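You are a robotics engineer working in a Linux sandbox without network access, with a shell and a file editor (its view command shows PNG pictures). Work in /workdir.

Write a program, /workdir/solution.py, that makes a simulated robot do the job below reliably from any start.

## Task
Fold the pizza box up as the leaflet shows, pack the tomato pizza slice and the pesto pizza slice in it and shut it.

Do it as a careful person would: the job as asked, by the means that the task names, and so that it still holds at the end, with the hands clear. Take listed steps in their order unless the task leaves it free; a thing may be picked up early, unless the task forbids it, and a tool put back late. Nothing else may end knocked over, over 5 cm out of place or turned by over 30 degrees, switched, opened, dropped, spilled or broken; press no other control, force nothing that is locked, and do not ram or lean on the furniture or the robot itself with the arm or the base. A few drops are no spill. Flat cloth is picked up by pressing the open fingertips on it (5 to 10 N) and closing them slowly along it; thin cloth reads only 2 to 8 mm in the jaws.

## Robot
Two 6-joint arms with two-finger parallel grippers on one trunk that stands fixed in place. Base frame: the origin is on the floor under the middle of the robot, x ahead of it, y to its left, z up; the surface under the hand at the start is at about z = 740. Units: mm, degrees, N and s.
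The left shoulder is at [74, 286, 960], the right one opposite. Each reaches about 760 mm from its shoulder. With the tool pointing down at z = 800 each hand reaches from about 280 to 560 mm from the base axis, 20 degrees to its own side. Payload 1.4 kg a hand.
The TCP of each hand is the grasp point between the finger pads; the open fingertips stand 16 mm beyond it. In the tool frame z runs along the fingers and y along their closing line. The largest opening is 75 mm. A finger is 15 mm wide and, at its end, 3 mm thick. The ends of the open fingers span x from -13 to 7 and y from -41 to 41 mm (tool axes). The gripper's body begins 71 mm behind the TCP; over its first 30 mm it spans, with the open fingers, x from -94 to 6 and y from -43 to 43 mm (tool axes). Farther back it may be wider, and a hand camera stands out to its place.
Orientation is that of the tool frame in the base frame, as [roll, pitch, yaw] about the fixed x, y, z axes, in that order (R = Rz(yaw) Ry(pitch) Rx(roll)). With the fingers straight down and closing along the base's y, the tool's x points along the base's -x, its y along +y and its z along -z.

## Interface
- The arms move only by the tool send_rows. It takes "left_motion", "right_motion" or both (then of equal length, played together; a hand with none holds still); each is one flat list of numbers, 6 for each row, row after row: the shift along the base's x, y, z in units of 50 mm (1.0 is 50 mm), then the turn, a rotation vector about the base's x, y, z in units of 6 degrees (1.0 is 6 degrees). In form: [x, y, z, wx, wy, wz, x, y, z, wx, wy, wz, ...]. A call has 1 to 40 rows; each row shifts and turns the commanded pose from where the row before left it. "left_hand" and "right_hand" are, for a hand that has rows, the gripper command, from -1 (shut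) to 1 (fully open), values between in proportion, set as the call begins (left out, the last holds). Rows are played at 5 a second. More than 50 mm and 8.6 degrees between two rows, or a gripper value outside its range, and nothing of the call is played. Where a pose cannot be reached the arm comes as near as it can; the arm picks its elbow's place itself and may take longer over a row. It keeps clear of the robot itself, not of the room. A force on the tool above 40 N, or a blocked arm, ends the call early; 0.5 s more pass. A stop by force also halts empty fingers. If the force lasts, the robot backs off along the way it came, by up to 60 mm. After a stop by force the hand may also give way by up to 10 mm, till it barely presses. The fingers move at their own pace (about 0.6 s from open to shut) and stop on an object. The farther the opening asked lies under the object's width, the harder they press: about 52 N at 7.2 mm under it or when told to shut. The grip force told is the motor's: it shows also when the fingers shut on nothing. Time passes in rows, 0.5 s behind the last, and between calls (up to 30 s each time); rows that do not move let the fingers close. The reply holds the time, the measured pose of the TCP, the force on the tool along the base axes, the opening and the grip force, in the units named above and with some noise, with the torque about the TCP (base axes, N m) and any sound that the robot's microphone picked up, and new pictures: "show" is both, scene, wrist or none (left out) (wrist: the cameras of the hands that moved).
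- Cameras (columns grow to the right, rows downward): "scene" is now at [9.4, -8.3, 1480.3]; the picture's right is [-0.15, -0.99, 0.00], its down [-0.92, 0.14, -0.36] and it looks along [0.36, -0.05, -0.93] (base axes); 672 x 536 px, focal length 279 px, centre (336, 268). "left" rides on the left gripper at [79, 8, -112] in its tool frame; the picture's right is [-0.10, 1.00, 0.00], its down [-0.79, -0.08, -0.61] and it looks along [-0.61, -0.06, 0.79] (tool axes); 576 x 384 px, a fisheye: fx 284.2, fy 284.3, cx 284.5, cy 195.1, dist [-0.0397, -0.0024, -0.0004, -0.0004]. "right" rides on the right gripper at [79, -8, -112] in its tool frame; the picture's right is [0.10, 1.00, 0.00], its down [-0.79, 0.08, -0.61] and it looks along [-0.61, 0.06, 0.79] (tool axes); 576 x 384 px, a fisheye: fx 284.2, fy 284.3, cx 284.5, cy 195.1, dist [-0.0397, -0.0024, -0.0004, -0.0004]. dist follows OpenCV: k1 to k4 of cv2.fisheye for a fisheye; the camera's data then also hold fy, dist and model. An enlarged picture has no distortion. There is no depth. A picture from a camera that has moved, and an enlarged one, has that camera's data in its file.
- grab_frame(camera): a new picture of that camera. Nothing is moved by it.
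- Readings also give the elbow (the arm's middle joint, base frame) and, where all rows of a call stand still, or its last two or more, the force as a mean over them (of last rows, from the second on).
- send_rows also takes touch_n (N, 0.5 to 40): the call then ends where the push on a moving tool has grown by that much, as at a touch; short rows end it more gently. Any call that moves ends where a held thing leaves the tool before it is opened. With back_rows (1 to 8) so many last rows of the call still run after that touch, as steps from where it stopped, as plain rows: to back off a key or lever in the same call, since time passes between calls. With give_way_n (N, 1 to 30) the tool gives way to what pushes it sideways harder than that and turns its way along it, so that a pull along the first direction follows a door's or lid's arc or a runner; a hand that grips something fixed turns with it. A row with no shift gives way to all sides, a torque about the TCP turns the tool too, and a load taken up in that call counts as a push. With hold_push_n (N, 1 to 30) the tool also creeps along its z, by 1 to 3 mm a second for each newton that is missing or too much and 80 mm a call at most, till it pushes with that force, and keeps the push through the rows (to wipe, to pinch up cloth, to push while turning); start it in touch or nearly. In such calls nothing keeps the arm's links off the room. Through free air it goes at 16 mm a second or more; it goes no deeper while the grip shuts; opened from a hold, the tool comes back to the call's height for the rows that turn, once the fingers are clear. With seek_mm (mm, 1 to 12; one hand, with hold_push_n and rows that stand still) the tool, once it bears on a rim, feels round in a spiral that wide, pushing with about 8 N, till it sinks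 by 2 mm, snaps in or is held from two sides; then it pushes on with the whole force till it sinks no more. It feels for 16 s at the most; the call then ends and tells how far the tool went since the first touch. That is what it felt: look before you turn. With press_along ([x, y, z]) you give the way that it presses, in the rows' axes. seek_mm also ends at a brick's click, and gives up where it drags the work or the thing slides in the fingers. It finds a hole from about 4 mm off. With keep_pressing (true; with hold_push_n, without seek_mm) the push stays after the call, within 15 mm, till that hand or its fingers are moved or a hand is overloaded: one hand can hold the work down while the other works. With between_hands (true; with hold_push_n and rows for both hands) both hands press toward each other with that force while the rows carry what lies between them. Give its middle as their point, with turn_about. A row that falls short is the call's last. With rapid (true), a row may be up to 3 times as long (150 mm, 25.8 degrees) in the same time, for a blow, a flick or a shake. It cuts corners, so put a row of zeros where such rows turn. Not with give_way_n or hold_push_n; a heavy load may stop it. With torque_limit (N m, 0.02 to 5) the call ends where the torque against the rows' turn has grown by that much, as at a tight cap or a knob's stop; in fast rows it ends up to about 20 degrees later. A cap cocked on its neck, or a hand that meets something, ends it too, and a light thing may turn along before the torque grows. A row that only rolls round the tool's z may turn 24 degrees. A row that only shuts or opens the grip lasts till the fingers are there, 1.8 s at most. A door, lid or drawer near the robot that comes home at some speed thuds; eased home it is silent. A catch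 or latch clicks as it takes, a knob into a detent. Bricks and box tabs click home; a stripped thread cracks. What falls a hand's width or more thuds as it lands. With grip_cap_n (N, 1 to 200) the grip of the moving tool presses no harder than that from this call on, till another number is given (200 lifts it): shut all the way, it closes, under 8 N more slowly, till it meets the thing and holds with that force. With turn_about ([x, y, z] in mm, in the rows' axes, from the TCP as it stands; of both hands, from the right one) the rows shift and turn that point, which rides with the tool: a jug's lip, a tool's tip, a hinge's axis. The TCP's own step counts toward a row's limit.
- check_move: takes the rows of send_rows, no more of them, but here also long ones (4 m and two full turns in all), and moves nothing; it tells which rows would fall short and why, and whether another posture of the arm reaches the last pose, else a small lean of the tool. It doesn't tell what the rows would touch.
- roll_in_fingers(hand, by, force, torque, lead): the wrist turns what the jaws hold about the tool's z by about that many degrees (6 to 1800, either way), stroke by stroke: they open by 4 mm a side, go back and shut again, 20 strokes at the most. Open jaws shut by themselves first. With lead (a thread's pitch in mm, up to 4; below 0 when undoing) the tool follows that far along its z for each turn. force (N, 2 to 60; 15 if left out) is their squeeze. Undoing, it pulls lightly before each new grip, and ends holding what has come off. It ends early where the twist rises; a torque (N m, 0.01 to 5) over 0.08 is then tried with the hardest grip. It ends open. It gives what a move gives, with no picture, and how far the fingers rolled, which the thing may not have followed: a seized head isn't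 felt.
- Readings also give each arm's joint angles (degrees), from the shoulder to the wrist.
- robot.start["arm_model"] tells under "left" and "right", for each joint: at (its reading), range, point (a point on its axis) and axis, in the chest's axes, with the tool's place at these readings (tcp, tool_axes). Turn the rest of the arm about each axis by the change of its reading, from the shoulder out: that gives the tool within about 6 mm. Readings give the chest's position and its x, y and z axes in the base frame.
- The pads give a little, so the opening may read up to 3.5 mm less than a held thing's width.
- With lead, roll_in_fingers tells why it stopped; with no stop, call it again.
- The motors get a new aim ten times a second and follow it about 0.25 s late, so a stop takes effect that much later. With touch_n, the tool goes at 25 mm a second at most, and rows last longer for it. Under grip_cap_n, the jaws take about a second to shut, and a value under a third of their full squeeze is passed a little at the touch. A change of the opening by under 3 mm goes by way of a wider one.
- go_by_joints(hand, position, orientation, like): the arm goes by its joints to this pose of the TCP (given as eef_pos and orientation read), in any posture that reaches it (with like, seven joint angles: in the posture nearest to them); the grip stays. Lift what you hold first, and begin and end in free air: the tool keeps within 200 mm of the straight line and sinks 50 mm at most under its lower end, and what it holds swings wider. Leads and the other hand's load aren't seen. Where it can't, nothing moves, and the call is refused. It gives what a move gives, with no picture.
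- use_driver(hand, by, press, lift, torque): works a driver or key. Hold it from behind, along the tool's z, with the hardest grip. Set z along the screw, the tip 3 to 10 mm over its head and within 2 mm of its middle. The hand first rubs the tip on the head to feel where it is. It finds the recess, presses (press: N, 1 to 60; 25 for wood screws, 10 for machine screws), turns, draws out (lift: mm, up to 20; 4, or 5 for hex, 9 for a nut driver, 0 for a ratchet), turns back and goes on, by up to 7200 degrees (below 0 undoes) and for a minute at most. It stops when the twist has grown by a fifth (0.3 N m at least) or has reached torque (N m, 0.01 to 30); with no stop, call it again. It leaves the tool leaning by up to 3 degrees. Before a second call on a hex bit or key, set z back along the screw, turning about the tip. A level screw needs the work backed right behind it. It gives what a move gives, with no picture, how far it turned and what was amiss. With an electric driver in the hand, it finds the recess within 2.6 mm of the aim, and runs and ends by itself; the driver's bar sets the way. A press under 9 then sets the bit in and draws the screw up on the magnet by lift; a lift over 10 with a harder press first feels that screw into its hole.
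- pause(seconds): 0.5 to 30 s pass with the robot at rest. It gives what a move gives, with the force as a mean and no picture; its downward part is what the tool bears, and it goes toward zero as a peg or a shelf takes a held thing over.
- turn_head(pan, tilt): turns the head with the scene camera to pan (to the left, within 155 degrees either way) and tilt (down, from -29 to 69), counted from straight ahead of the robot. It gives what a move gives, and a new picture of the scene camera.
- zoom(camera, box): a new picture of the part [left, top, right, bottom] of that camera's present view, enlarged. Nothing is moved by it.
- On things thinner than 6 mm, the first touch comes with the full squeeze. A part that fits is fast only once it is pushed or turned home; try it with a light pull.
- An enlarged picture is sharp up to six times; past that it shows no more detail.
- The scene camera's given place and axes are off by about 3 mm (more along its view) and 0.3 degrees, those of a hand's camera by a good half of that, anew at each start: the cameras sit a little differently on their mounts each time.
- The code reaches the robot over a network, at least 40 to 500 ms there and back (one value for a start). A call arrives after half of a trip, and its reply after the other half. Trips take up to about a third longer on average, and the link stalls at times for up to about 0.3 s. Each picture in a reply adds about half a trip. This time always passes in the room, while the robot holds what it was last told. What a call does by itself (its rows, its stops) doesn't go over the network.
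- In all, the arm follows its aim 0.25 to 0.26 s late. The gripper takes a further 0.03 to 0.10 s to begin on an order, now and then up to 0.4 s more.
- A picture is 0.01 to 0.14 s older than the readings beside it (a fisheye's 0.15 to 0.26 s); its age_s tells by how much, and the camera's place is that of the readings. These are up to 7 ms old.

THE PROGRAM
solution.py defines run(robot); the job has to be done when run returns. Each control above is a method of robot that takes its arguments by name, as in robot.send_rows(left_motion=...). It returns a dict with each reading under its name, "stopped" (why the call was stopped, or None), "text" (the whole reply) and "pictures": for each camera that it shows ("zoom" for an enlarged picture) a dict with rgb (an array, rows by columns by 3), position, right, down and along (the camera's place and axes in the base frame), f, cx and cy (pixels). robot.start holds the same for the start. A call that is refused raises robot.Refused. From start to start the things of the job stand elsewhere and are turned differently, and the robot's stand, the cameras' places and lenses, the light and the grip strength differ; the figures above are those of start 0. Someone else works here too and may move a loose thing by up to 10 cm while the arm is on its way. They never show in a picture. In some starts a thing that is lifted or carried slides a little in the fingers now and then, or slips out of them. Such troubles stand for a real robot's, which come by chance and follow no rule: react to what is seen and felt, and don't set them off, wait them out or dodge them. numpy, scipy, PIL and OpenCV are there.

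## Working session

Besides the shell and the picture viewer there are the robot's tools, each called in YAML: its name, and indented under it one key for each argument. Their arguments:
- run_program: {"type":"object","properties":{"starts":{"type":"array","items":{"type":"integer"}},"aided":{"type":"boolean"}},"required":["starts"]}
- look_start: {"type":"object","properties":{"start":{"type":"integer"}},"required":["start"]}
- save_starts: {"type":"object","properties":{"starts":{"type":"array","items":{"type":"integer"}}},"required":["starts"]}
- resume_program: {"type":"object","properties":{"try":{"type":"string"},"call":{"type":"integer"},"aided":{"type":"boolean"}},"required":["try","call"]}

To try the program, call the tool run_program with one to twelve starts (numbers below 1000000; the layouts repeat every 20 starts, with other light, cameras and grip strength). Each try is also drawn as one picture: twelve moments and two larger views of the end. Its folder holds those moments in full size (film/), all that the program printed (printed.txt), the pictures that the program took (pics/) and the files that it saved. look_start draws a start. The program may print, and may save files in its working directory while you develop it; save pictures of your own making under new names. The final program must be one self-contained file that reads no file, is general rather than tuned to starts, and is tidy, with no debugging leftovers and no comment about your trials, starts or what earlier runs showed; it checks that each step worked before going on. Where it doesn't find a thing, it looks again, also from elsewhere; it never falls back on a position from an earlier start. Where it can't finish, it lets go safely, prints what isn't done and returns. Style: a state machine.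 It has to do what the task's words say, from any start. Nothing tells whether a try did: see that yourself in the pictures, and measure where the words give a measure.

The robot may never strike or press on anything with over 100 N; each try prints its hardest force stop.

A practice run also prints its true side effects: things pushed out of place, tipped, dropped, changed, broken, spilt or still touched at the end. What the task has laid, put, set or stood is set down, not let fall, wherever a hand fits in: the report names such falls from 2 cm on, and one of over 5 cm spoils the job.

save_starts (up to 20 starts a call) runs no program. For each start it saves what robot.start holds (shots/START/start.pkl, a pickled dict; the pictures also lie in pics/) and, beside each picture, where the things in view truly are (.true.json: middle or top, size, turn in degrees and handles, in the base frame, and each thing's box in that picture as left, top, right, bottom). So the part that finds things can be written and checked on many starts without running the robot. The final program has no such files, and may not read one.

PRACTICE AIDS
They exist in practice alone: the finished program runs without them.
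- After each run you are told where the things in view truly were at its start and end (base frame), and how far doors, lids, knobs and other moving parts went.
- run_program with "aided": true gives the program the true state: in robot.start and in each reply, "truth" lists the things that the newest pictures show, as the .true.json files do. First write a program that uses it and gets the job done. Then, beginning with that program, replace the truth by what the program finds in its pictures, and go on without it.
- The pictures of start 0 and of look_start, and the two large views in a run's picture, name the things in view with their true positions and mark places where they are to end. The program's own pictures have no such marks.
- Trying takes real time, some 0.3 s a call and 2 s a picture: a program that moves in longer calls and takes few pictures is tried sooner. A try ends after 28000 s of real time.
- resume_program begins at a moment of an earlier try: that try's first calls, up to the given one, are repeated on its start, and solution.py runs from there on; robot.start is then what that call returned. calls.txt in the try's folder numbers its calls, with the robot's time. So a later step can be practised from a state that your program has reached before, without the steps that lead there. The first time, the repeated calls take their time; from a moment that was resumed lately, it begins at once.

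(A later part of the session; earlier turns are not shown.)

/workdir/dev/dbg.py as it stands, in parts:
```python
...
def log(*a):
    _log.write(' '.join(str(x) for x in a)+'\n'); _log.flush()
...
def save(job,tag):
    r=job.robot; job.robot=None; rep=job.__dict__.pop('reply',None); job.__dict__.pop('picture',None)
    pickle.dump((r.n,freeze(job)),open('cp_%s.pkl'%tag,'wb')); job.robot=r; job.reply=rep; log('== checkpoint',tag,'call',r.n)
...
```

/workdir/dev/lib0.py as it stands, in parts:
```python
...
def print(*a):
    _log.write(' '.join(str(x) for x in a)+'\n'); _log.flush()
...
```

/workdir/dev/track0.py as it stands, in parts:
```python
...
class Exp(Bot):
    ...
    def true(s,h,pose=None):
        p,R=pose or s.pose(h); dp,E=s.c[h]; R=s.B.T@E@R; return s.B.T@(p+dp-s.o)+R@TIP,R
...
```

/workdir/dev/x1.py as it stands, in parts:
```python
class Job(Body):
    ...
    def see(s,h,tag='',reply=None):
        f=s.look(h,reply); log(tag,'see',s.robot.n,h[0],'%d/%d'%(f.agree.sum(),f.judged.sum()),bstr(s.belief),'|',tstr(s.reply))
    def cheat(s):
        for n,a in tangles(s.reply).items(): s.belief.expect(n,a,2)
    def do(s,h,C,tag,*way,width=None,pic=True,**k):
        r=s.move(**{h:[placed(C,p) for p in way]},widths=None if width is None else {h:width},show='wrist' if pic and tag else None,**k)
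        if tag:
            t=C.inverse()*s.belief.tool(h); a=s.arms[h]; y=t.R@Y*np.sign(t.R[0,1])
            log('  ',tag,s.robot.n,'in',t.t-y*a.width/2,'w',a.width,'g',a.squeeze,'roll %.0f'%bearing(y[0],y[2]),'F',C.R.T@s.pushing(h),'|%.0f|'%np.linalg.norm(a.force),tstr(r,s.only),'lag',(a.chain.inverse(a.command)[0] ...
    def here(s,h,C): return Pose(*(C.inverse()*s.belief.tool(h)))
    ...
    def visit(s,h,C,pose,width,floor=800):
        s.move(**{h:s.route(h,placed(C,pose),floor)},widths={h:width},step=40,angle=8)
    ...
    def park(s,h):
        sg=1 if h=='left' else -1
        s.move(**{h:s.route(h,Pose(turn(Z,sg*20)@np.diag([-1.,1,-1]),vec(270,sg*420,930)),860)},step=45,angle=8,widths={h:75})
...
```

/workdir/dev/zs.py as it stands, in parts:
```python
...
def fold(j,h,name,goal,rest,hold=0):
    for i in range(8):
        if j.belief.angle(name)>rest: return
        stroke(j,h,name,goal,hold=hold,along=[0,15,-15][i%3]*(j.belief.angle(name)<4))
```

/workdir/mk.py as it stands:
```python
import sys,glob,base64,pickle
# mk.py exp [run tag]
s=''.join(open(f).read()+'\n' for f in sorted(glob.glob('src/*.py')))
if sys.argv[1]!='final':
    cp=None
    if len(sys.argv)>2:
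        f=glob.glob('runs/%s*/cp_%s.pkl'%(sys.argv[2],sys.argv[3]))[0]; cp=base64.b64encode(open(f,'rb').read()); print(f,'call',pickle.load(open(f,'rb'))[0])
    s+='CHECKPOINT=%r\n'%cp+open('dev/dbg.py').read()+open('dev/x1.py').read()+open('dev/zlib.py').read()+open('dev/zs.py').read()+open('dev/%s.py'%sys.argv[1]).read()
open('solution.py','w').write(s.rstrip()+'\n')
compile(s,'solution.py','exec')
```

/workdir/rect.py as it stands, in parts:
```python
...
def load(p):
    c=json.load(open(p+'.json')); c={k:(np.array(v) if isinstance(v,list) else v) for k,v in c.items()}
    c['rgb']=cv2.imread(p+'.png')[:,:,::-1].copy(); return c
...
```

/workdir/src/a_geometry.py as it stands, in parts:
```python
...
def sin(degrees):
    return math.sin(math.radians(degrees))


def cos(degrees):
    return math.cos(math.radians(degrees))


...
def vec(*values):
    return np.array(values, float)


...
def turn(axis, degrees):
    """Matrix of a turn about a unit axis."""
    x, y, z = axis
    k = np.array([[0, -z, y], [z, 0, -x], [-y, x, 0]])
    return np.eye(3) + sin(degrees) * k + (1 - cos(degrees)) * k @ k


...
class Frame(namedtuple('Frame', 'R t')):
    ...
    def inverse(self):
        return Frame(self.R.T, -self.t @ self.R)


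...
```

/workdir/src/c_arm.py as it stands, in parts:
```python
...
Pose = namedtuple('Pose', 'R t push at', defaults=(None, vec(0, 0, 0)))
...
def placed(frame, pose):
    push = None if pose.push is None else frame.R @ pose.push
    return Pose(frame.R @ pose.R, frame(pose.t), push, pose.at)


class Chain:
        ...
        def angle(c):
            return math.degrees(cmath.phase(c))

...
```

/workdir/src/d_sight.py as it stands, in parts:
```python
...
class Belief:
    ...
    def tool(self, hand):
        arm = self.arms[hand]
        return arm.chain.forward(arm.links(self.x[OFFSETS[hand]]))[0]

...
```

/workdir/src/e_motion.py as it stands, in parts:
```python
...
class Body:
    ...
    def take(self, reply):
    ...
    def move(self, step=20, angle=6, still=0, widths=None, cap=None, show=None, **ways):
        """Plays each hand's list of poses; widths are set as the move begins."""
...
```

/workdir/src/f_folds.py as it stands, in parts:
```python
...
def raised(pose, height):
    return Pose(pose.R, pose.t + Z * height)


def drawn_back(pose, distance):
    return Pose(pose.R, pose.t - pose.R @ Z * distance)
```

```bash
cd /workdir && cat dev/dbg.py dev/x1.py dev/zlib.py dev/zs.py dev/z5.py dev/z8.py; cat L S; ls runs | tail -15
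```

```text
import pickle, base64, io, time
T0=time.time(); CALLS=open('calltimes.txt','w')
np.set_printoptions(precision=1,suppress=True,linewidth=200)
_log=open('log.txt','w')
def log(*a):
    _log.write(' '.join(str(x) for x in a)+'\n'); _log.flush()
TN={'right side':'side+','left side':'side-','right front ear':'front ear+','left front ear':'front ear-','right back ear':'back ear+','left back ear':'back ear-','front wall':'front','wall top':'top','inner wall':'inner','back wall':'back','lid':'lid','right lid wing':'wing+','left lid wing':'wing-','lid flap':'flap'}
SH=lambda n:n.replace('front ear','fe').replace('back ear','be')
def truth(r): return {t['name'].replace('pizza box ','').replace('pizza box','box'):t for t in r.get('truth',[])}
def tangles(r): return {TN[n]:t['now'] for n,t in truth(r).items() if n in TN}
def tstr(r,only=None):
    b=truth(r).get('box')
    return ('T(%d,%d,%d,%d,%d) '%(*b['centre'][:2],b['centre'][2]-741,b['yaw'],b['tilt']) if b else 'T ')+' '.join('%s=%d'%(SH(n),round(a)) for n,a in sorted(tangles(r).items()) if abs(a)>1.5 and (not only or any(o in n for o in only)))
def bstr(B,only=None): return 'B(%.0f,%.0f,%.1f) '%tuple(B.x[:3])+' '.join('%s=%d'%(SH(n),round(B.angle(n))) for n in sorted(CREASES) if abs(B.angle(n))>1.5 and (not only or any(o in n for o in only)))
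class Spy:
    """counts calls, logs notes"""
    def __init__(s,robot,n=0): s.r=robot; s.start=robot.start; s.Refused=robot.Refused; s.n=n
    def __getattr__(s,name):
        def call(**k):
            t=time.time(); r=getattr(s.r,name)(**k); s.n+=1; CALLS.write('%d %s at %.1f took %.1f sim %.1f pics %d\n'%(s.n,name,t-T0,time.time()-t,r.get('time_s',0),len(r.get('pictures') or {}))); CALLS.flush()
            if name!='check_move':
              for l in r['text'].split('\n'):
                if not l.startswith(('time_s','left_','right_','chest','head pan','left joints allow','right joints allow','stops so far')) and name!='zoom': log('  NOTE',s.n,l[:200])
            return r
        return call
def overlay(B,name,pic,fit=None):
    im=cv2.resize(pic.data['rgb'],None,fx=2,fy=2,interpolation=cv2.INTER_CUBIC); x=B.x if fit is None else fit.x
    idx,own,al,asd,fac,ont=B.outline(name,pic,x)
    if len(idx):
      pts=B.linearise(name,pic,x,idx,own,np.zeros(2))[2]; u=pic.project(B.camera(name,pic,x)[0].inverse()(pts))
      good=set(fit.index[fit.agree]) if fit else set()
      for i,p,o in zip(idx,u,ont): cv2.circle(im,(int(p[0]*2+1),int(p[1]*2+1)),2,(0,0,255) if i in good else (255,0,0) if o else (255,0,255),-1)
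    return im
def save(job,tag):
    r=job.robot; job.robot=None; rep=job.__dict__.pop('reply',None); job.__dict__.pop('picture',None)
    pickle.dump((r.n,freeze(job)),open('cp_%s.pkl'%tag,'wb')); job.robot=r; job.reply=rep; log('== checkpoint',tag,'call',r.n)
def freeze(o):
    if isinstance(o,(Frame,Pose)): return ('@',type(o).__name__,[freeze(v) for v in o])
    if isinstance(o,np.ndarray): return ('#',o.tolist())
    if isinstance(o,np.generic): return o.item()
    if isinstance(o,dict): return {k:freeze(v) for k,v in o.items()}
    if isinstance(o,list): return [freeze(v) for v in o]
    if isinstance(o,tuple) and hasattr(o,'_fields'): return ('@',type(o).__name__,[freeze(v) for v in o])
    if hasattr(o,'__dict__') and type(o).__name__ in globals(): return ('$',type(o).__name__,freeze(o.__dict__))
    return o
def thaw(o):
    if isinstance(o,tuple) and o and isinstance(o[0],str):
        if o[0]=='@': return globals()[o[1]](*[thaw(v) for v in o[2]])
        if o[0]=='#': return np.array(o[1])
        if o[0]=='$':
            c=globals()[o[1]]; r=c.__new__(c); r.__dict__.update(thaw(o[2])); return r
    if isinstance(o,dict): return {k:thaw(v) for k,v in o.items()}
    if isinstance(o,list): return [thaw(v) for v in o]
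    return o
def restore(robot):
    n,st=pickle.loads(base64.b64decode(CHECKPOINT)); job=thaw(st); job.robot=Spy(robot,n); job.belief.arms=job.arms; job.reply=robot.start
    return job
class Job(Body):
    def crease(s,name,along=0):
        p=PANELS[name]; n=np.cross(Z,p.axis)
        return s.belief.panel(p.parent)*Frame(np.array([n,-p.axis,Z]).T,p.hinge-p.axis*along)
    def see(s,h,tag='',reply=None):
        f=s.look(h,reply); log(tag,'see',s.robot.n,h[0],'%d/%d'%(f.agree.sum(),f.judged.sum()),bstr(s.belief),'|',tstr(s.reply))
    def cheat(s):
        for n,a in tangles(s.reply).items(): s.belief.expect(n,a,2)
    def do(s,h,C,tag,*way,width=None,pic=True,**k):
        r=s.move(**{h:[placed(C,p) for p in way]},widths=None if width is None else {h:width},show='wrist' if pic and tag else None,**k)
        if tag:
            t=C.inverse()*s.belief.tool(h); a=s.arms[h]; y=t.R@Y*np.sign(t.R[0,1])
            log('  ',tag,s.robot.n,'in',t.t-y*a.width/2,'w',a.width,'g',a.squeeze,'roll %.0f'%bearing(y[0],y[2]),'F',C.R.T@s.pushing(h),'|%.0f|'%np.linalg.norm(a.force),tstr(r,s.only),'lag',(a.chain.inverse(a.command)[0]-a.q).round().astype(int),'%.0fmm'%np.linalg.norm(a.command(-TIP)-a.reading(-TIP)))
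    def here(s,h,C): return Pose(*(C.inverse()*s.belief.tool(h)))
    def choose(s,h,C,poses,pitches=(0,)):
        best=max(((min(s.arms[h].chain.inverse(placed(C,p))[1] for p in poses(g)),g) for g in [Grasp(f,p) for f in(1,-1) for p in pitches]),key=lambda v:min(v[0],10)-abs(v[1].pitch)*.2+v[0]*.01)
        log('  choose',best); return best[1]
    def visit(s,h,C,pose,width,floor=800):
        s.move(**{h:s.route(h,placed(C,pose),floor)},widths={h:width},step=40,angle=8)
    def release(s,h,C,name,guess,view,doubt=8):
        p=s.here(h,C); s.do(h,C,'',raised(p,4),drawn_back(raised(p,4),30),view,step=12)
        s.belief.loosen(PLACE,[10,10,3,0]); s.belief.expect(name,guess,doubt); s.see(h,'after')
    def strokes(s,h,name,along=0,inner=-3):
        s.only=[name] if name!='inner' else ['inner','top']; L=LENGTH[name.strip('+-')]; C=s.crease(name,along); d=70-L
        g=s.choose(h,C,lambda g:[g.astride(-d,75,-3,55),g.astride(-d,75,14),g.astride(-3,36,32)],(0,-10,10,-20,20))
        s.visit(h,C,g.astride(-d,75,-3,55),75,790); s.see(h); C=s.crease(name,along)
        s.do(h,C,'',g.astride(-d,75,-3,8)); s.see(h); C=s.crease(name,along)
        s.do(h,C,'',g.astride(-d,75,-3,-2)); s.do(h,C,'',g.astride(-d,75,-3,0,14,.7))
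        s.do(h,C,'shut',g.astride(-d,68,-3,0,14,.8),width=0,cap=8,still=3)
        w=s.arms[h].width; s.do(h,C,'',g.astride(-d,w,-2,0,22))
        s.do(h,C,'roll',g.astride(-d,w,14,0,22,1.2),width=w-10,cap=18)
        s.do(h,C,'',g.astride(-d,75,14,0,5),width=75,still=1)
        s.release(h,C,name,7,g.astride(-20,75,0,45),3); C=s.crease(name,along); w=L+8.5-inner; L=L-inner-3; i=inner+3; C=C*flat(i,0,0)
        s.do(h,C,'',g.astride(-3,w,-2,8),width=w); s.see(h); C=s.crease(name,along)*flat(i,0,0)
        s.do(h,C,'',g.astride(-3,w,-2,-2)); s.do(h,C,'',g.astride(-3,w,-2,0,16,.8))
        s.do(h,C,'shut',g.astride(-3,L+1.5,-2,0,18,.9),width=L-9,cap=14,still=3)
        s.do(h,C,'roll',g.astride(-1,L,8,0,20),g.astride(-1,L,20,0,18),g.astride(-1,L,32,0,14),cap=18,angle=4)
        s.do(h,C,'',g.astride(-1,L+14,32,0,3),width=L+14,cap=200)
        s.release(h,C,name,16,g.astride(-20,w,0,45),5)
    def pinch(s,h,name,along=0,lean=22,end=36):
        s.only=[name]; L=LENGTH[name.strip('+-')]; C=s.crease(name,along); th=s.belief.angle(name)
        def plan(g,th):
            edge=vec(L*cos(th)+1.5*sin(th),L*sin(th)-1.5*cos(th)); depth=min((edge[1]+1.5-3*sin(lean)-g.heel()-1)/cos(lean),22)
            O=edge-depth*vec(sin(lean),cos(lean)); m=90-lean-th; wf=depth*np.tan(np.radians(m))+3/cos(m); return O,wf
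        def poses(g):
            O,wf=plan(g,th); p=g.under(O,wf,-lean); return [g.under(O+(8,25),wf+10,-lean),p,placed(swing(0*X,-Y,lean+end),p)]
        g=s.choose(h,C,poses,(0,-10,10,-20,20)); O,wf=plan(g,th); w=wf+10
        s.visit(h,C,g.under(O+(10,14),w,-lean),w,770); s.see(h); C=s.crease(name,along); O,wf=plan(g,s.belief.angle(name)); log('  plan',O,wf)
        s.do(h,C,'under',g.under(O+(7,1),w,-lean),g.under(O+(-1,0),w,-lean),step=8)
        s.do(h,C,'pinch',g.under(O,wf,-lean,-4*Z),width=0,cap=200,still=3)
        p=s.here(h,C); arc=lambda a,F:Pose(*placed(swing(0*X,-Y,a),p)[:2],-Z*F)
        s.do(h,C,'turn',*[arc(a,5) for a in np.linspace(0,lean+end,8)[1:]],angle=5)
        for i in range(getattr(s,'hold',0)): s.take(s.robot.pause(seconds=30))
        s.do(h,C,'back',*[arc(a,5) for a in np.linspace(lean+end,lean+end-35,5)[1:]],angle=5)
        s.do(h,C,'',s.here(h,C),width=30)
        s.release(h,C,name,63,g.astride(-45,30,0,65))
    def lever(s,h,name,goal,along=0,hold=0):
        s.only=[name]; L=LENGTH[name.strip('+-')]; C=s.crease(name,along); r=L*.65; inner=-L-6
        def at(g,th,press=None,height=0):
            o=vec(r*cos(th)+1.5*sin(th)-inner,r*sin(th)-1.5*cos(th)-3); w=np.linalg.norm(o); return g.astride(inner,w,bearing(*o),height,press,.8),w
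        g=s.choose(h,C,lambda g:[g.astride(inner,75,20,40)]+[at(g,t)[0] for t in(90,120,goal)],(0,-10,10,-20,20))
        s.visit(h,C,g.astride(inner,75,20,22),75,795); s.see(h); C=s.crease(name,along)
        s.do(h,C,'',g.astride(inner,75,20,-2)); s.do(h,C,'',g.astride(inner,75,20,0,12))
        ths=np.linspace(20,goal,200); ws=np.array([at(g,t)[1] for t in ths]); n=int((72-ws[-1])/3.4)
        for i,w in enumerate(np.linspace(72,ws[-1],n+1)):
            th=np.interp(-w,-ws,ths); roll=max(20,bearing(*(at(g,th)[0].R@Y*g.flip)[[0,2]])) if th<120 else bearing(*(at(g,th)[0].R@Y*g.flip)[[0,2]])
            s.do(h,C,'lever %d %.0f'%(th,w) if (n-i)%3==0 else '',g.astride(inner,w,roll,0,20,.8),width=w,cap=200)
        if hold: s.take(s.robot.pause(seconds=hold))
        p=s.here(h,C); s.do(h,C,'',Pose(p.R,p.t+Z*6+X*4),Pose(p.R,p.t+Z*20+X*16),width=w+16,step=6); s.do(h,C,'',s.here(h,C),width=60)
        s.release(h,C,name,goal-60,g.astride(-60,60,0,75),20)
    def drag(s,h,x,y,yaw,spot=(0,30),press=4):
        s.only=None; C=s.belief.box*flat(*spot,0,HALF); D=flat(x,y,yaw,s.belief.x[3])*flat(*spot,0,HALF); C=C*flat(0,0,90); D=D*flat(0,0,90)
        g=s.choose(h,C,lambda g:[g.astride(-37.5,75,0,50),placed(C.inverse()*D,g.astride(-37.5,75,0))])
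        s.visit(h,C,g.astride(-37.5,75,0,50),75); s.see(h); C=s.belief.box*flat(*spot,90,HALF)
        s.do(h,C,'',g.astride(-37.5,75,0,-1)); p=g.astride(-37.5,75,0,0,press,0); s.do(h,C,'',p)
        F=unit(D.t-C.t)*press*.45-Z*press; s.do(h,HOME,'',*[placed(between(C,D,f),p)._replace(push=F) for f in np.linspace(0,1,6)[1:]],step=8,angle=2); goal=placed(D,p); add=0*X
        for i in range(3):
            e=(goal.t-s.belief.tool(h).t)*(1,1,0); log('  drag err',e)
            if np.linalg.norm(e)<4: break
            add=add+e; s.do(h,HOME,'',Pose(goal.R,goal.t+add,F),step=8)
        s.do(h,C,'',s.here(h,C)._replace(push=-Z*press))
        s.belief.x[:3]=x,y,yaw; s.belief.loosen(PLACE,[10,10,3,0]); p=s.here(h,D); s.do(h,D,'',raised(p,4),raised(p,55)); s.see(h,'dragged')
    def park(s,h):
        sg=1 if h=='left' else -1
        s.move(**{h:s.route(h,Pose(turn(Z,sg*20)@np.diag([-1.,1,-1]),vec(270,sg*420,930)),860)},step=45,angle=8,widths={h:75})
    def ear(s,name,hands=HANDS,goal=150,hold=15,press=5):
        sx=1 if name[-1]=='+' else -1; ey=1 if name.startswith('back') else -1; s.only=[name,'side'+name[-1]]
        frame=lambda:s.belief.box*flat(81.5*sx,83.2*ey,90*ey)
        def at(flip,a,z=24,out=0,push=None): return placed(flat(0,0,a*sx*ey),Pose(np.array([flip*X,-flip*Y,-Z]).T,vec(31,-out*sx*ey,z),push))
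        e0=s.belief.angle(name)
        def margin(h,f):
            qs=[s.arms[h].chain.inverse(placed(frame(),p)) for p in[at(f,e0,60)]+[at(f,a) for a in np.linspace(e0,goal,7)]]
            return min(m for q,m in qs) if np.abs(np.diff([q[5] for q,m in qs])).max()<90 else -99
        opts=sorted(((margin(h,f),h,f) for h in hands for f in(1,-1)),reverse=True); log(name,[(round(m),h,f) for m,h,f in opts]); m,h,f=opts[0]
        if getattr(s,'busy','left')!=h: s.park(getattr(s,'busy','left'))
        s.busy=h; C=frame(); out=17*cos(s.belief.angle('side'+name[-1]))
        s.visit(h,C,at(f,e0,55,out),36,810); s.see(h); C=frame(); e0=s.belief.angle(name)
        s.do(h,C,'',at(f,e0,24,out),step=12); s.do(h,C,'pinch',at(f,e0,24,0),width=0,cap=200,still=2)
        for a0,a1 in((e0,goal/2),(goal/2,goal)): s.do(h,C,'turn',*[at(f,a,push=-Z*press) for a in np.linspace(a0,a1,9)[1:]],angle=8.5)
        if hold: s.take(s.robot.pause(seconds=hold))
        s.do(h,C,'back',*[at(f,a,push=-Z*2) for a in np.linspace(goal,goal-50,6)[1:]],angle=8.5)
        s.do(h,C,'',s.here(h,C),width=24); s.do(h,C,'clear',raised(s.here(h,C),50)); s.cheat(); s.belief.loosen(PLACE,[10,10,3,0]); s.see(h,'after')
    def use(s,h):
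        if getattr(s,'busy','left')!=h: s.park(getattr(s,'busy','left'))
        s.busy=h
    def holdbox(s,y=15,lean=20,press=20):
        h='left'; C=s.belief.box*flat(0,y,-90,HALF); g=s.choose(h,C,lambda g:[g.astride(0,0,lean,70),g.astride(0,0,lean)],(0,-10,10))
        s.visit(h,C,g.astride(0,0,lean,70),0,820); s.see(h); C=s.belief.box*flat(0,y,-90,HALF)
        s.do(h,C,'',g.astride(0,0,lean,-1)); s.do(h,C,'hold',g.astride(0,0,lean,0,press))
    def follow(s,h,C,tag,poses,limit=14,gain=1,**k):
        for p in poses:
            F=C.R.T@s.pushing(h)*gain; F[1]=0; F*=min(1,limit/np.linalg.norm(F)); s.do(h,C,'%s %s'%(tag,p.t[[0,2]].round()),p._replace(push=F),step=6,angle=4,**k)
def begin(robot):
    if CHECKPOINT: return restore(robot)
    j=Job(Spy(robot)); B=j.belief; r=j.robot.grab_frame(camera='scene'); T=truth(r)['box']; B.x[:3]=T['centre'][:2]+[T['yaw']]; B.P[:3,:3]=np.diag([2,2,.5]); return j
def run(robot):
    j=begin(robot)
    try: main(j); save(j,'end')
    except Trouble as e:
        log('TROUBLE',e,j.robot.n); pic=j.__dict__.get('picture'); save(j,'fail')
        if pic is not None: pickle.dump(pic.data,open('failpic.pkl','wb'))
LENGTH['top']=40.3
def corner(L,th): return vec(L*cos(th)+1.5*sin(th),L*sin(th)-1.5*cos(th))
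def span(L,th,inner,roll):
    I=vec(inner,1.5+3*sin(max(roll,0))); u,v=vec(cos(roll),sin(roll)),vec(-sin(roll),cos(roll))
    pts=np.array([corner(r,th)-I for r in np.linspace(0,L,60)]); ok=pts@v>=-3*(th<40)-3*(th<8)
    return (pts[ok]@u).max() if ok.any() else pts[-1]@u
def lag(s,h,C,p):
    ch=s.arms[h].chain; p=placed(C,p); q=ch.inverse(p)[0]; return np.degrees(ch.torques(q,p.push,p.at)/STIFFNESS)
def stroke(s,h,name,goal=153,N=22,P=5,S=14,hold=0,along=0,pitches=(0,-10,10),R=28,first=22):
    s.only=[name] if name!='top' else ['inner','top','front']; L=LENGTH[name.strip('+-')]; a=s.arms[h]
    def plan(th):
        E=corner(L,th); d=min(12,E[1]+1.5)
        for inner in np.arange(-60,0,.5):
            V=E-(inner,1.5); r0=bearing(*V)-math.degrees(math.asin(d/np.linalg.norm(V)))
            if math.sqrt(V@V-d*d)<70: return inner,r0,d
    C=s.crease(name,along); th0=s.belief.angle(name); inner,r0,d=plan(th0)
    g=s.choose(h,C,lambda g:[g.astride(inner,75,r0,45),g.astride(inner,75,r0),g.astride(inner,40,R)],pitches)
    trim=np.zeros(3)
    def at(w,r,n,share,p): return g.astride(inner,w,r,0,n,share)._replace(push=vec(-p,0,-n)+trim*min(1,n/N))
    s.visit(h,C,g.astride(inner,75,r0,30),75,790); s.see(h); C=s.crease(name,along); inner,r0,d=plan(s.belief.angle(name))
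    s.do(h,C,'',g.astride(inner,75,r0,8)); s.see(h); C=s.crease(name,along); th0=s.belief.angle(name); inner,r0,d=plan(th0)
    low=d<12; r0-=low*.5; log('  stroke',name,'th0 %.0f inner %.0f r0 %.1f'%(th0,inner,r0),'lag',lag(s,h,C,at(70,first,N,1.3,P)))
    s.do(h,C,'',g.astride(inner,75,r0,-1),step=3); s.do(h,C,'',at(75,r0,N*.7,.6 if low else 1,0),step=4)
    s.do(h,C,'',at(71,r0,N,.75 if low else 1,P*.7),width=55,cap=5,still=3,step=4)
    if np.linalg.norm(a.force)<N*.5: log(s.reply['text']); raise Trouble('no press')
    trim+=np.clip((vec(-P*.7,0,-N)-C.R.T@s.pushing(h))*(1,0,1),-5,5); log('   trim',trim)
    if th0<4:
        s.do(h,C,'set',at(a.width,r0,N,.85,P),pic=False,step=3)
        s.do(h,C,'squeeze',at(a.width,r0,N,.85,P),width=L+4,cap=S,pic=False,still=1)
        s.do(h,C,'lift',at(a.width-2,first,N,1.4,P),angle=6,step=12); r=first
    else:
        th,r=th0,r0; way=[]
        while r<R and th<goal:
            th+=2; V=corner(L,th)-(inner,1.5); r=max(r,bearing(*V)-math.degrees(math.asin(d/np.linalg.norm(V)))); way.append((th,min(r,R)))
            if th>90: break
        w=span(L,th,inner,r); r=min(r,R)
        s.do(h,C,'A %d %.0f %.0f'%(th,r,w),*[at(span(L,t,inner,q),q,N,1.3,P) for t,q in way[2::3]+way[-1:]],width=min(w-3,51),cap=S+2,angle=4,step=6)
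        if th0>20:
            ths=np.arange(th,goal+.1,1); rs=np.minimum(R,np.maximum(r*(ths<100),[bearing(*(corner(.78*L,t)-(inner,1.5))) for t in ths])); ws=np.array([span(L,t,inner,q) for t,q in zip(ths,rs)])
            n=max(1,int((min(w-3,51)-ws[-1])/6))
            for w in np.linspace(min(w-3,51),ws[-1],n+1)[1:]:
                t=np.interp(-w,-ws,ths); r=np.interp(t,ths,rs); s.do(h,C,'B %d %.0f %.0f'%(t,r,w),at(w,r,N,1 if t<120 else .7,P),width=w-1.5,cap=30,pic=w<ws[-1]+1,step=3,angle=2)
            if hold: s.take(s.robot.pause(seconds=hold))
    w=a.width; s.do(h,C,'',at(min(75,w+20),r,N*.7,1,0),width=min(75,w+20),step=8,cap=200); s.do(h,C,'',at(75,r,6,1,0),width=75,step=6)
    p=s.here(h,C); s.do(h,C,'',raised(p,4),raised(p,14),g.astride(inner,75,r0,35),step=12); s.belief.loosen(PLACE,[5,5,2,0]); r=s.move(show='wrist',**{h:[]}); s.cheat(); s.see(h,'REST',r)
def carry(s,h,x,y,yaw,sx=-1):
    s.use(h); s.only=None; at=lambda f,z:Pose(np.array([f*Y,f*X,-Z]).T,vec(81.5*sx,0,z)); D=flat(x,y,yaw,s.belief.x[3]); C=s.belief.box
    m,f=max((min(s.arms[h].chain.inverse(placed(F,at(f,24)))[1] for F in(C,D)),f) for f in(1,-1))
    s.visit(h,C,at(f,55),36,810); s.see(h); C=s.belief.box
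    s.do(h,C,'',at(f,24),step=12); s.do(h,C,'',at(f,24),width=0,cap=200,still=2)
    s.do(h,HOME,'',*[placed(between(C,D,k),at(f,24)) for k in np.linspace(0,1,5)[1:]],step=10,angle=3)
    s.belief.x[:3]=x,y,yaw; s.belief.loosen(PLACE,[6,6,3,0]); s.do(h,D,'',at(f,24),width=30,still=1); s.do(h,D,'',at(f,75)); s.see(h,'carried')

def front(j):
    h='right'; j.only=['inner','top','front']; C=j.crease('front')
    path=[(70,1,-35,0),(64,14,-35,0),(56,30,-35,0),(44,44,-35,0),(28,54,-35,36),(12,59,-35,36),(-3,60,-35,36),(-14,57,-30,36),(-22,51,-20,36),(-26,44,-10,36),(-27,35,0,36),(-26,26,0,36),(-24,18,0,36)]
    P=lambda g,x,z,r,w:Pose(g.axes(r),vec(x+w/2*cos(r),0,z+g.heel()+w/2*sin(r)))
    g=j.choose(h,C,lambda g:[P(g,*p) for p in path],(0,-10,10,-20,20))
    j.holdbox(y=35); j.visit(h,C,P(g,95,30,-35,0),0,790); j.see(h); C=j.crease('front')
    j.do(h,C,'under',P(g,88,2,-35,0),P(g,72,1,-35,0),step=8); save(j,'under')
    for p in path: j.follow(h,C,'plough',[P(g,*p)],width=p[3])
    save(j,'over')
    for w in (24,14,0): j.do(h,C,'squeeze',P(g,4-max(w,10),17,0,max(w,10))._replace(push=-Z*6),width=w,cap=200,still=2,step=4)
    j.do(h,C,'open',j.here(h,C),width=30); j.do(h,C,'clear',raised(j.here(h,C),60)); p=j.belief.tool('left'); j.move(left=[raised(p,4),raised(p,70)],step=12); j.cheat(); j.see(h,'after')
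def fold(j,h,name,goal,rest,hold=20):
    for i in range(7):
        th=j.belief.angle(name)
        if th>rest: return
        stroke(j,h,name,goal=goal,N=27 if th<4 else 20,P=5,S=14.5,hold=hold if th>20 else 0,R=26)
def stroke(s,h,name,goal,N=22,P=4.5,S=15,hold=0,R=24,D=20,along=0):
    s.only=[name] if name!='top' else ['inner','top','front']; L=LENGTH[name.strip('+-')]; a=s.arms[h]; tops=[]
    def plan(th):
        E=corner(L,th); d=min(D,E[1]+1.5)
        for inner in np.arange(-50,0,.5):
            V=E-(inner,1.5); r0=bearing(*V)-math.degrees(math.asin(d/np.linalg.norm(V)))
            if math.sqrt(V@V-d*d)<70: return inner,(r0-.5 if th<15 else max(r0,0))
    C=s.crease(name,along); th0=s.belief.angle(name); inner,r0=plan(th0)
    g=s.choose(h,C,lambda g:[g.astride(inner,75,r0,45),g.astride(inner,75,r0),g.astride(inner,40,R)],(0,-10,10))
    trim=np.zeros(3)
    def at(w,r,n,share,p):
        q=g.astride(inner,w,r,0,n,share)._replace(push=vec(-p,0,-n)+trim*min(1,n/N)); W=placed(C,q); ch=a.chain; j=ch.inverse(W)[0]
        far=np.linalg.norm(ch.forward(j+lag(s,h,C,q))[0](-TIP)-W.t+W.R@TIP); return q._replace(push=q.push*min(1,130/far))
    s.visit(h,C,g.astride(inner,75,r0,25),75,790); s.see(h); C=s.crease(name,along); inner,r0=plan(s.belief.angle(name))
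    s.do(h,C,'',g.astride(inner,75,r0,8)); s.see(h); C=s.crease(name,along); th0=s.belief.angle(name); inner,r0=plan(th0); b0=s.belief.x[:2].copy()
    low=th0<15; note=''; r=r0
    try:
        s.do(h,C,'',g.astride(inner,75,r0,-1),at(75,r0,N*.7,.6 if low else 1,0),step=5)
        s.do(h,C,'soft',at(71,r0,N*.85,.7 if low else 1,P*.5),width=58,cap=5,still=2,step=5,pic=False)
        if th0<4: inner=max(inner,(C.inverse()*s.belief.tool(h))(-g.flip*Y*a.width/2)[0])
        s.do(h,C,'',at(a.width,r0,N*.9,.85 if low else 1,P),step=6)
        trim+=np.clip((vec(-P,0,-N*.9)-C.R.T@s.pushing(h))*(1,0,1),-4,4)
        tip=corner(.78*L,goal)-(inner,1.5); wf=np.linalg.norm(tip); rf=min(R,bearing(*tip)); first=th0<10 or not goal
        s.do(h,C,'squeeze',at(a.width,r0,N,.9 if low else 1,P),width=L+4 if first else wf,cap=S if th0<10 else S-1.5,pic=False,still=2,step=5); note='g%.0f w%.0f'%(a.squeeze,a.width)
        for r in ([9,19] if first else [14,R]):
            w=a.width; s.do(h,C,'roll %d'%r,at(a.width-1,r,N,1.4,P),angle=3,step=8); tops.append(round(tangles(s.reply).get(name,-99)))
            if first and a.squeeze<3: break
        if not first and a.width<span(L,100,inner,R):
            s.do(h,C,'more %.0f'%wf,at(a.width-2,r,N,1.2,P),cap=22,angle=3,step=4,still=2); r=rf; tops.append(round(tangles(s.reply).get(name,-99)))
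            s.do(h,C,'flat %.0f'%rf,at(wf,r,N*.8,.7,P/2),angle=3,step=4,still=1); tops.append(round(tangles(s.reply).get(name,-99)))
            if hold: s.take(s.robot.pause(seconds=hold))
        w=a.width; s.do(h,C,'',at(w,r,N*.5,1,0),step=8); s.do(h,C,'',at(min(75,w+25),r,4,1,0),width=min(75,w+25),step=6,cap=200)
    except Trouble as e:
        note+=' STOP '+str(e)[40:80]; s.do(h,C,'',s.here(h,C),width=min(75,a.width+15),cap=200)
    p=s.here(h,C); s.do(h,C,'',raised(p,4),raised(p,14),g.astride(inner,75,r0,40),step=12); s.belief.loosen(PLACE,[10,10,3,0]); r=s.move(show='wrist',widths={h:75},**{h:[]}); s.cheat(); s.see(h,'REST',r)
    log('RES',name,'N%d S%.1f'%(N,S),'th0 %.0f'%th0,tops,'rest %.0f'%s.belief.angle(name),'shift %.0f'%np.linalg.norm(s.belief.x[:2]-b0),note)
def fold(j,h,name,goal,rest,hold=0):
    for i in range(8):
        if j.belief.angle(name)>rest: return
        stroke(j,h,name,goal,hold=hold,along=[0,15,-15][i%3]*(j.belief.angle(name)<4))
def main(j):
    h='right'; j.only=['inner','top','front']; C=j.crease('front'); g=Grasp(-1,0); a=j.arms[h]
    P=lambda x,z,w,n:Pose(g.axes(0),vec(x+w/2,0,z+g.heel()),-Z*n)
    j.do(h,C,'half',P(-26,15,28,5),width=28,cap=200,still=1,step=4)
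    j.do(h,C,'down',P(-26,1.5,28,8),step=3)
    j.do(h,C,'up',P(-26,4,28,0),step=3)
    j.do(h,C,'squeeze',P(-8,4,10,1),width=0,cap=200,still=4,step=3)
    j.do(h,C,'ease',P(-8,4,10,1),cap=6,still=3)
    j.do(h,C,'push',P(-8,1.5,10,12),step=2,still=1)
    j.do(h,C,'test',P(-10,4,16,1),width=18,cap=200,still=1)
    T=tangles(j.reply)
    if T['top']+T['inner']<170: return
    j.do(h,C,'open',j.here(h,C),width=30); j.do(h,C,'clear',raised(j.here(h,C),60)); p=j.belief.tool('left'); j.move(left=[raised(p,4),raised(p,70)],step=12); j.cheat(); j.see(h,'after')
    save(j,'locked')
    j.park('right')
    fold(j,'left','wing-',153,86); save(j,'w1'); fold(j,'left','wing+',153,86); save(j,'w2'); fold(j,'left','flap',110,50,0)
def down(yaw,lean=0):
    return turn(-X,lean)@turn(Z,yaw)@np.diag([-1.,1,-1])
def best(j,h,make,options):
    m=[(min(j.arms[h].chain.inverse(placed(j.belief.box,p))[1] for p in make(o)),o) for o in options]; log('  options',[(round(a),o) for a,o in m]); return max(m)[1]
def lidpt(b,l,s,depth):
    return vec(0,86.6+37.1*cos(b)+s*cos(b+l)-depth*sin(b+l),1.5+37.1*sin(b)+s*sin(b+l)+depth*cos(b+l))
def home(j):
    h='right'; j.use(h); j.only=['top','inner','front']; P=lambda o,z,n=None:Pose(down(o),vec(0,-81,z),None if n is None else -Z*n)
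    o=best(j,h,lambda o:[P(o,40)],(90,-90)); j.visit(h,j.belief.box,P(o,60),66,810); j.see(h); C=j.belief.box
    j.do(h,C,'touch',P(o,41),step=4)
    for n in (10,18,25,29): j.do(h,C,'press',P(o,40,n),step=3)
    j.take(j.robot.pause(seconds=5)); j.do(h,C,'ease',P(o,41,0),step=6); j.do(h,C,'up',P(o,70),step=8)
def lift(j):
    h='right'; j.only=['back','lid','wing']; P=lambda o,z,n=None:Pose(down(o,-25),vec(35,35,z+5.5),None if n is None else -Z*n)
    o=best(j,h,lambda o:[P(o,0)],(90,-90)); j.visit(h,j.belief.box,P(o,55),0,810); j.see(h); C=j.belief.box
    j.do(h,C,'',P(o,-1),step=10); j.do(h,C,'hold',P(o,0,16),step=6)
    h='left'
    def W(o,b,l,depth=14): return Pose(down(o,20-(b+l)*.55),lidpt(b,l,122,depth)+X*-75.5)
    for o in (90,-90): log(o,down(o)@X,[round(j.arms[h].chain.inverse(placed(C,W(o,b,10)))[1]) for b in (0,30,60,95)])
    o=90 if (down(90)@X)[1]>0 else -90
    j.visit(h,C,W(o,0,0,55),30,800); j.see(h); C=j.belief.box
    j.do(h,C,'',W(o,0,0),step=10); j.do(h,C,'pinch',W(o,0,0),width=0,cap=200,still=2); j.do(h,C,'',W(o,0,0),cap=12)
    for b0,b1 in((0,20),(20,50),(50,80),(80,95)):
        j.do(h,C,'raise %d'%b1,*[W(o,b,min(10,b*.6)) for b in np.linspace(b0,b1,5)[1:]],step=12,angle=4)
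    j.do(h,C,'more',W(o,95,20),step=8); j.take(j.robot.pause(seconds=15))
    j.do(h,C,'back',*[W(o,b,l) for b,l in((88,10),(75,6),(62,3),(52,2))],step=12,angle=4)
    p=j.here(h,C); j.do(h,C,'',p,width=30,cap=200); j.do(h,C,'clear',drawn_back(p,50)); j.cheat(); j.see(h)
    p=j.belief.tool('right'); j.move(right=[raised(p,4),raised(p,70)],step=12); j.see('right')
def main(j):
    carry(j,'left',345,100,0,1); home(j); save(j,'home'); lift(j)
for d in $(ls -d runs/*|tail -${1:-1}); do echo "=== $d"; cat $d/log.txt; done
sh L $1 | sed 's/[fb]e[+-]=8[0-9] //g; s/[fb]e[+-]=9[01] //g; s/side[+-]=[89][0-9] //g' | cut -c1-${2:-170} | grep -v '^ see\|choose\|trim\| set '
052_start6
053_start6
054_start6
055_start17
055_start6
056_start11
056_start13
056_start16
056_start17
056_start19
056_start6
057_start16
057_start6
058_start6
059_start6
```

```bash
cd /workdir && sh S 1 230 | tail -32; cat runs/059_start6/calltimes.txt | tail -3; python3 -c "
import json;d=json.load(open('shots/6/pics/000_scene.true.json'));print(json.dumps(d)[:2500])"
```

```text
=== runs/059_start6
carried see 464 l 146/151 B(349,104,-0.3) flap=58 front=90 inner=100 top=79 wing+=100 wing-=95 | T(348,103,1,0,0) front=89 inner=100 top=79 wing+=98
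  options [(24, 90), (-16, -90)]
   touch 468 in [-34.7 -82.4  39.6] w 65.7 g 0.1 roll 0 F [-0.4 -0.4  0.5] |3| T(348,103,1,0,0) front=89 inner=100 top=79 lag [ 0  1 -1  1  0  0] 5mm
  NOTE 469 heard: click, click
   press 469 in [-34.6 -81.1  37.9] w 65.4 g 0.0 roll -0 F [-0.3 -0.3 -7.3] |10| T(348,103,1,0,0) front=89 inner=98 top=81 lag [ 0  4  0 -1 -1  0] 29mm
   press 470 in [-35.5 -82.2  35.2] w 65.4 g 0.1 roll -1 F [ -0.3  -0.3 -15.1] |18| T(348,103,1,0,0) front=90 inner=90 top=88 lag [ 0  6  1 -2 -3  0] 52mm
   press 471 in [-35.6 -82.2  33.9] w 65.4 g 0.0 roll -1 F [ -0.5  -0.3 -21.7] |24| T(348,103,1,0,0) front=90 inner=90 top=89 lag [ 0  8  2 -3 -4 -1] 72mm
   press 472 in [-37.1 -83.4  32.8] w 65.4 g 0.1 roll -1 F [ -0.6  -0.3 -24.9] |28| T(348,103,1,0,0) front=90 inner=90 top=89 lag [ 0  9  2 -3 -4  0] 82mm
   ease 474 in [-34.2 -82.1  39.1] w 65.7 g 0.1 roll -0 F [-0.6 -0.1  2.7] |1| T(348,103,1,0,0) front=89 inner=90 top=89 lag [ 0  1 -1  1  0  0] 3mm
   up 475 in [-33.4 -81.6  67.8] w 65.7 g 0.1 roll 0 F [-0.9 -0.1  4.7] |2| T(348,103,1,0,0) front=89 inner=90 top=89 lag [ 0  0 -2  2  0  0] 7mm
== checkpoint home call 475
  options [(16, 90), (-20, -90)]
   hold 479 in [32.7 27.2 -0.4] w 0.1 g 39.9 roll -1 F [ -0.5  -0.9 -13.8] |15| T(348,103,0,0,0) wing+=98 wing-=95 lag [0 7 2 6 2 0] 92mm
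90 [-0. -1.  0.] [40, 39, 8, -25]
-90 [-0.  1.  0.] [14, 38, 23, 3]
   pinch 483 in [-77.3 244.5  17.7] w 1.9 g 54.7 roll -1 F [ 1.1 -0.9 -8.9] |1| T(348,103,0,0,0) wing-=92 lag [-1  0  2 -2  0  0] 5mm
   raise 20 485 in [-78.1 218.   87.6] w 2.7 g 14.2 roll -1 F [ 0.8  1.  -0.5] |4| T(348,103,0,0,0) back=23 lid=6 wing-=91 lag [ 0 -2  1 -1  1  0] 5mm
   raise 50 486 in [-78.  160.  139.9] w 2.7 g 14.2 roll -2 F [ 0.6 -1.   3.4] |7| T(348,103,1,0,0) back=51 lid=6 wing-=91 lag [ 1 -1  0  0  1  1] 3mm
  NOTE 487 left hand out of reach, approached as far as the arm can: row 3 (row 3: the arm would meet the other arm; short by 4.0 mm and 1.0 degrees)
  NOTE 487 the left forearm leant on something, up to 21 N
TROUBLE the arm fell short of a pose 487
== checkpoint fail call 487
485 send_rows at 435.8 took 5.7 sim 1367.5 pics 1
486 send_rows at 441.4 took 6.8 sim 1369.9 pics 1
487 send_rows at 448.2 took 4.9 sim 1371.4 pics 1
{"time_s": 0.0, "things": [{"name": "pizza box", "centre": [356.0, 120.0, 741.0], "size": [163.0, 173.0, 3.0], "yaw": 1.0, "tilt": 0, "foot_top_z": [740.0, 743.0], "box": [271, 284, 344, 346]}, {"name": "tomato pizza slice", "centre": [458.0, -245.0, 763.0], "size": [125.0, 52.0, 22.0], "yaw": -113.0, "tilt": 0, "foot_top_z": [752.0, 773.0], "box": [420, 275, 470, 311]}, {"name": "pizza box inside", "top": [356.0, 122.0, 743.0], "size": [136.0, 136.0], "yaw": 1.0}, {"name": "pesto pizza slice", "centre": [547.0, -290.0, 763.0], "size": [125.0, 52.0, 22.0], "yaw": -120.0, "tilt": 0, "foot_top_z": [752.0, 773.0], "box": [434, 251, 482, 286]}, {"name": "pizza box lid flap", "centre": [352.0, 421.0, 741.0], "handles": [[351.0, 428.0, 741.0]], "moves": "turns", "axis": [1.0, 0.01, 0.0], "pivot": [352.0, 407.0, 741.0], "now": 0.0, "shut_open": [90.0, 0.0], "box":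 [189, 280, 216, 326]}, {"name": "pizza box lid", "centre": [353.0, 326.0, 741.0], "moves": "turns", "axis": [1.0, 0.01, 0.0], "pivot": [354.0, 244.0, 741.0], "now": 0.0, "shut_open": [90.0, 0.0], "box": [197, 278, 271, 335]}, {"name": "pizza box right lid wing", "centre": [444.0, 330.0, 741.0], "handles": [[451.0, 337.0, 741.0]], "moves": "turns", "axis": [0.01, -1.0, 0.0], "pivot": [430.0, 327.0, 741.0], "now": 0.0, "shut_open": [90.0, 0.0], "box": [219, 270, 269, 284]}, {"name": "pizza box left lid wing", "centre": [262.0, 327.0, 741.0], "handles": [[255.0, 334.0, 741.0]], "moves": "turns", "axis": [-0.01, 1.0, 0.0], "pivot": [276.0, 325.0, 741.0], "now": 0.0, "shut_open": [90.0, 0.0], "box": [200, 328, 255, 344]}, {"name": "slim beaker", "centre": [400.0, -790.0, 796.0], "size": [58.0, 58.0, 112.0], "yaw": -90.0, "tilt": 0, "foot_top_z": [740.0, 852.0], "box": [644, 321, 672, 349]}, {"name": "pizza box back wall", "centre": [354.0, 226.0, 741.0], "moves": "turns", "axis": [1.0, 0.01, 0.0], "pivot": [355.0, 207.0, 741.0], "now": -0.0, "shut_open": [90.0, 0.0], "box": [257, 283, 284, 338]}, {"name": "pizza box right back ear", "centre": [454.0, 226.0, 741.0], "handles": [[450.0, 242.0, 741.0]], "moves": "turns", "axis": [1.0, 0.01, 0.0], "pivot": [455.0, 205.0, 741.0], "now": 0.0, "shut_open": [90.0, 0.0], "box": [271, 273, 287, 283]}, {"name": "beaker ring", "centre": [256.0, -839.0, 748.0], "size": [127.0, 69.0, 16.0], "yaw": -82.0, "tilt": 0, "foot_top_z": [740.0, 756.0]}, {"name": "pizza box left back ear", "centre": [255.0, 223.0, 741.0], "handles": [[262.0, 239.0, 741.0]], "moves": "turns", "axis
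```

```bash
cd /workdir && cat > dev/zc.py <<'EOF'
def down(yaw,lean=0):
    return turn(-X,lean)@turn(Z,yaw)@np.diag([-1.,1,-1])
def best(j,h,make,options):
    m=[(min(j.arms[h].chain.inverse(placed(j.belief.box,p))[1] for p in make(o)),o) for o in options]; log('  options',[(round(a),o) for a,o in m]); return max(m)[1]
def lidpt(b,l,s,depth):
    return vec(0,86.6+37.1*cos(b)+s*cos(b+l)-depth*sin(b+l),1.5+37.1*sin(b)+s*sin(b+l)+depth*cos(b+l))
def lift(j):
    h='right'; j.only=['back','lid','wing']; P=lambda o,z,n=None:Pose(down(o,-28),vec(10,-2,z+3),None if n is None else -Z*n)
    o=best(j,h,lambda o:[P(o,0)],(0,180)); j.visit(h,j.belief.box,P(o,55),0,810); j.see(h); C=j.belief.box
    j.do(h,C,'',P(o,-1),step=10); j.do(h,C,'hold',P(o,0,14),step=6)
    h='left'
    def W(o,b,l,depth=14): return Pose(down(o,20-(b+l)*.33),lidpt(b,l,122,depth)+X*-75.5)
    o=best(j,h,lambda o:[W(o,b,10) for b in (0,30,60,95)],(90,-90)); o=-90
    j.visit(h,C,W(o,0,0,55),30,800); j.see(h); C=j.belief.box
    j.do(h,C,'',W(o,0,0),step=10); j.do(h,C,'pinch',W(o,0,0),width=0,cap=200,still=2); j.do(h,C,'',W(o,0,0),cap=12)
    for b0,b1 in((0,20),(20,50),(50,80),(80,93)):
        j.do(h,C,'raise %d'%b1,*[W(o,b,min(7,b*.6)) for b in np.linspace(b0,b1,5)[1:]],step=12,angle=4)
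    j.take(j.robot.pause(seconds=15))
    j.do(h,C,'back',*[W(o,b,l) for b,l in((85,5),(75,3),(65,2),(56,1))],step=12,angle=4)
    p=j.here(h,C); j.do(h,C,'',p,width=30,cap=200); j.do(h,C,'clear',drawn_back(p,70)); j.cheat(); j.see(h)
    p=j.belief.tool('right'); j.move(right=[raised(p,4),raised(p,70)],step=12); j.see('right')
def close(j):
    h='right'; j.only=['back','lid','wing','flap']; P=lambda o,y,z,n=None:Pose(down(o,-30),vec(0,y,z+1.5),None if n is None else -Z*n)
    o=best(j,h,lambda o:[P(o,-92,0)],(0,180)); j.visit(h,j.belief.box,P(o,-110,50),0,810); j.see(h); C=j.belief.box
    j.do(h,C,'',P(o,-100,5),P(o,-94,-1),step=10); j.do(h,C,'stop',P(o,-94,0,12),step=6)
    h='left'; b0=j.belief.angle('back')
    def T(o,b,l,gap=0,n=0,s=72):
        al=180-b-l; lean=min(45,al+12); s=min(75,75*cos(lean)/cos(al)) if al<60 else 75
        tip=lidpt(b,l,s,-1.5-gap-3*max(0,sin(al-lean))); R=down(o,lean); u=vec(0,-cos(lean),sin(lean))
        return Pose(R,tip-37.5*u,vec(0,-sin(al),-cos(al))*n if n else None,R.T@u*37.5)
    o=best(j,h,lambda o:[T(o,b0,0,15),T(o,90,0),T(o,90,45),T(o,90,90)],(0,180))
    p=T(o,b0,0,15); far=Pose(p.R,p.t+vec(0,110,75)); j.visit(h,C,far,75,1010); j.see(h); C=j.belief.box
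    j.do(h,C,'behind',p,step=15)
    for b,l in((b0+5,2),(75,5),(90,8),(90,25),(90,40),(90,50),(90,60),(90,70),(90,76),(90,80),(90,84),(90,90)):
        j.do(h,C,'shut %d %d'%(b,l),T(o,b,l,0,1+2.5*(b>80)),step=8,angle=3,pic=l%20==0)
    j.do(h,C,'press',T(o,90,90,0,8),step=4); j.do(h,C,'press',T(o,90,90,0,14),step=4)
    j.take(j.robot.pause(seconds=15)); p=j.here(h,C)
    j.do(h,C,'off',raised(p,6),step=5); j.do(h,C,'off',raised(p,20),step=5); j.do(h,C,'off',raised(p,70))
EOF
cat > dev/z9.py <<'EOF'
def main(j):
    j.park('right'); j.busy='left'
    fold(j,'left','flap',165,92,hold=5); save(j,'flap'); lift(j); save(j,'lifted'); close(j)
EOF
sed -i "s#open('dev/zs.py').read()#open('dev/zs.py').read()+open('dev/zc.py').read()#" mk.py && python3 mk.py z9 059 home
```

```text
runs/059_start6/cp_home.pkl call 475
```

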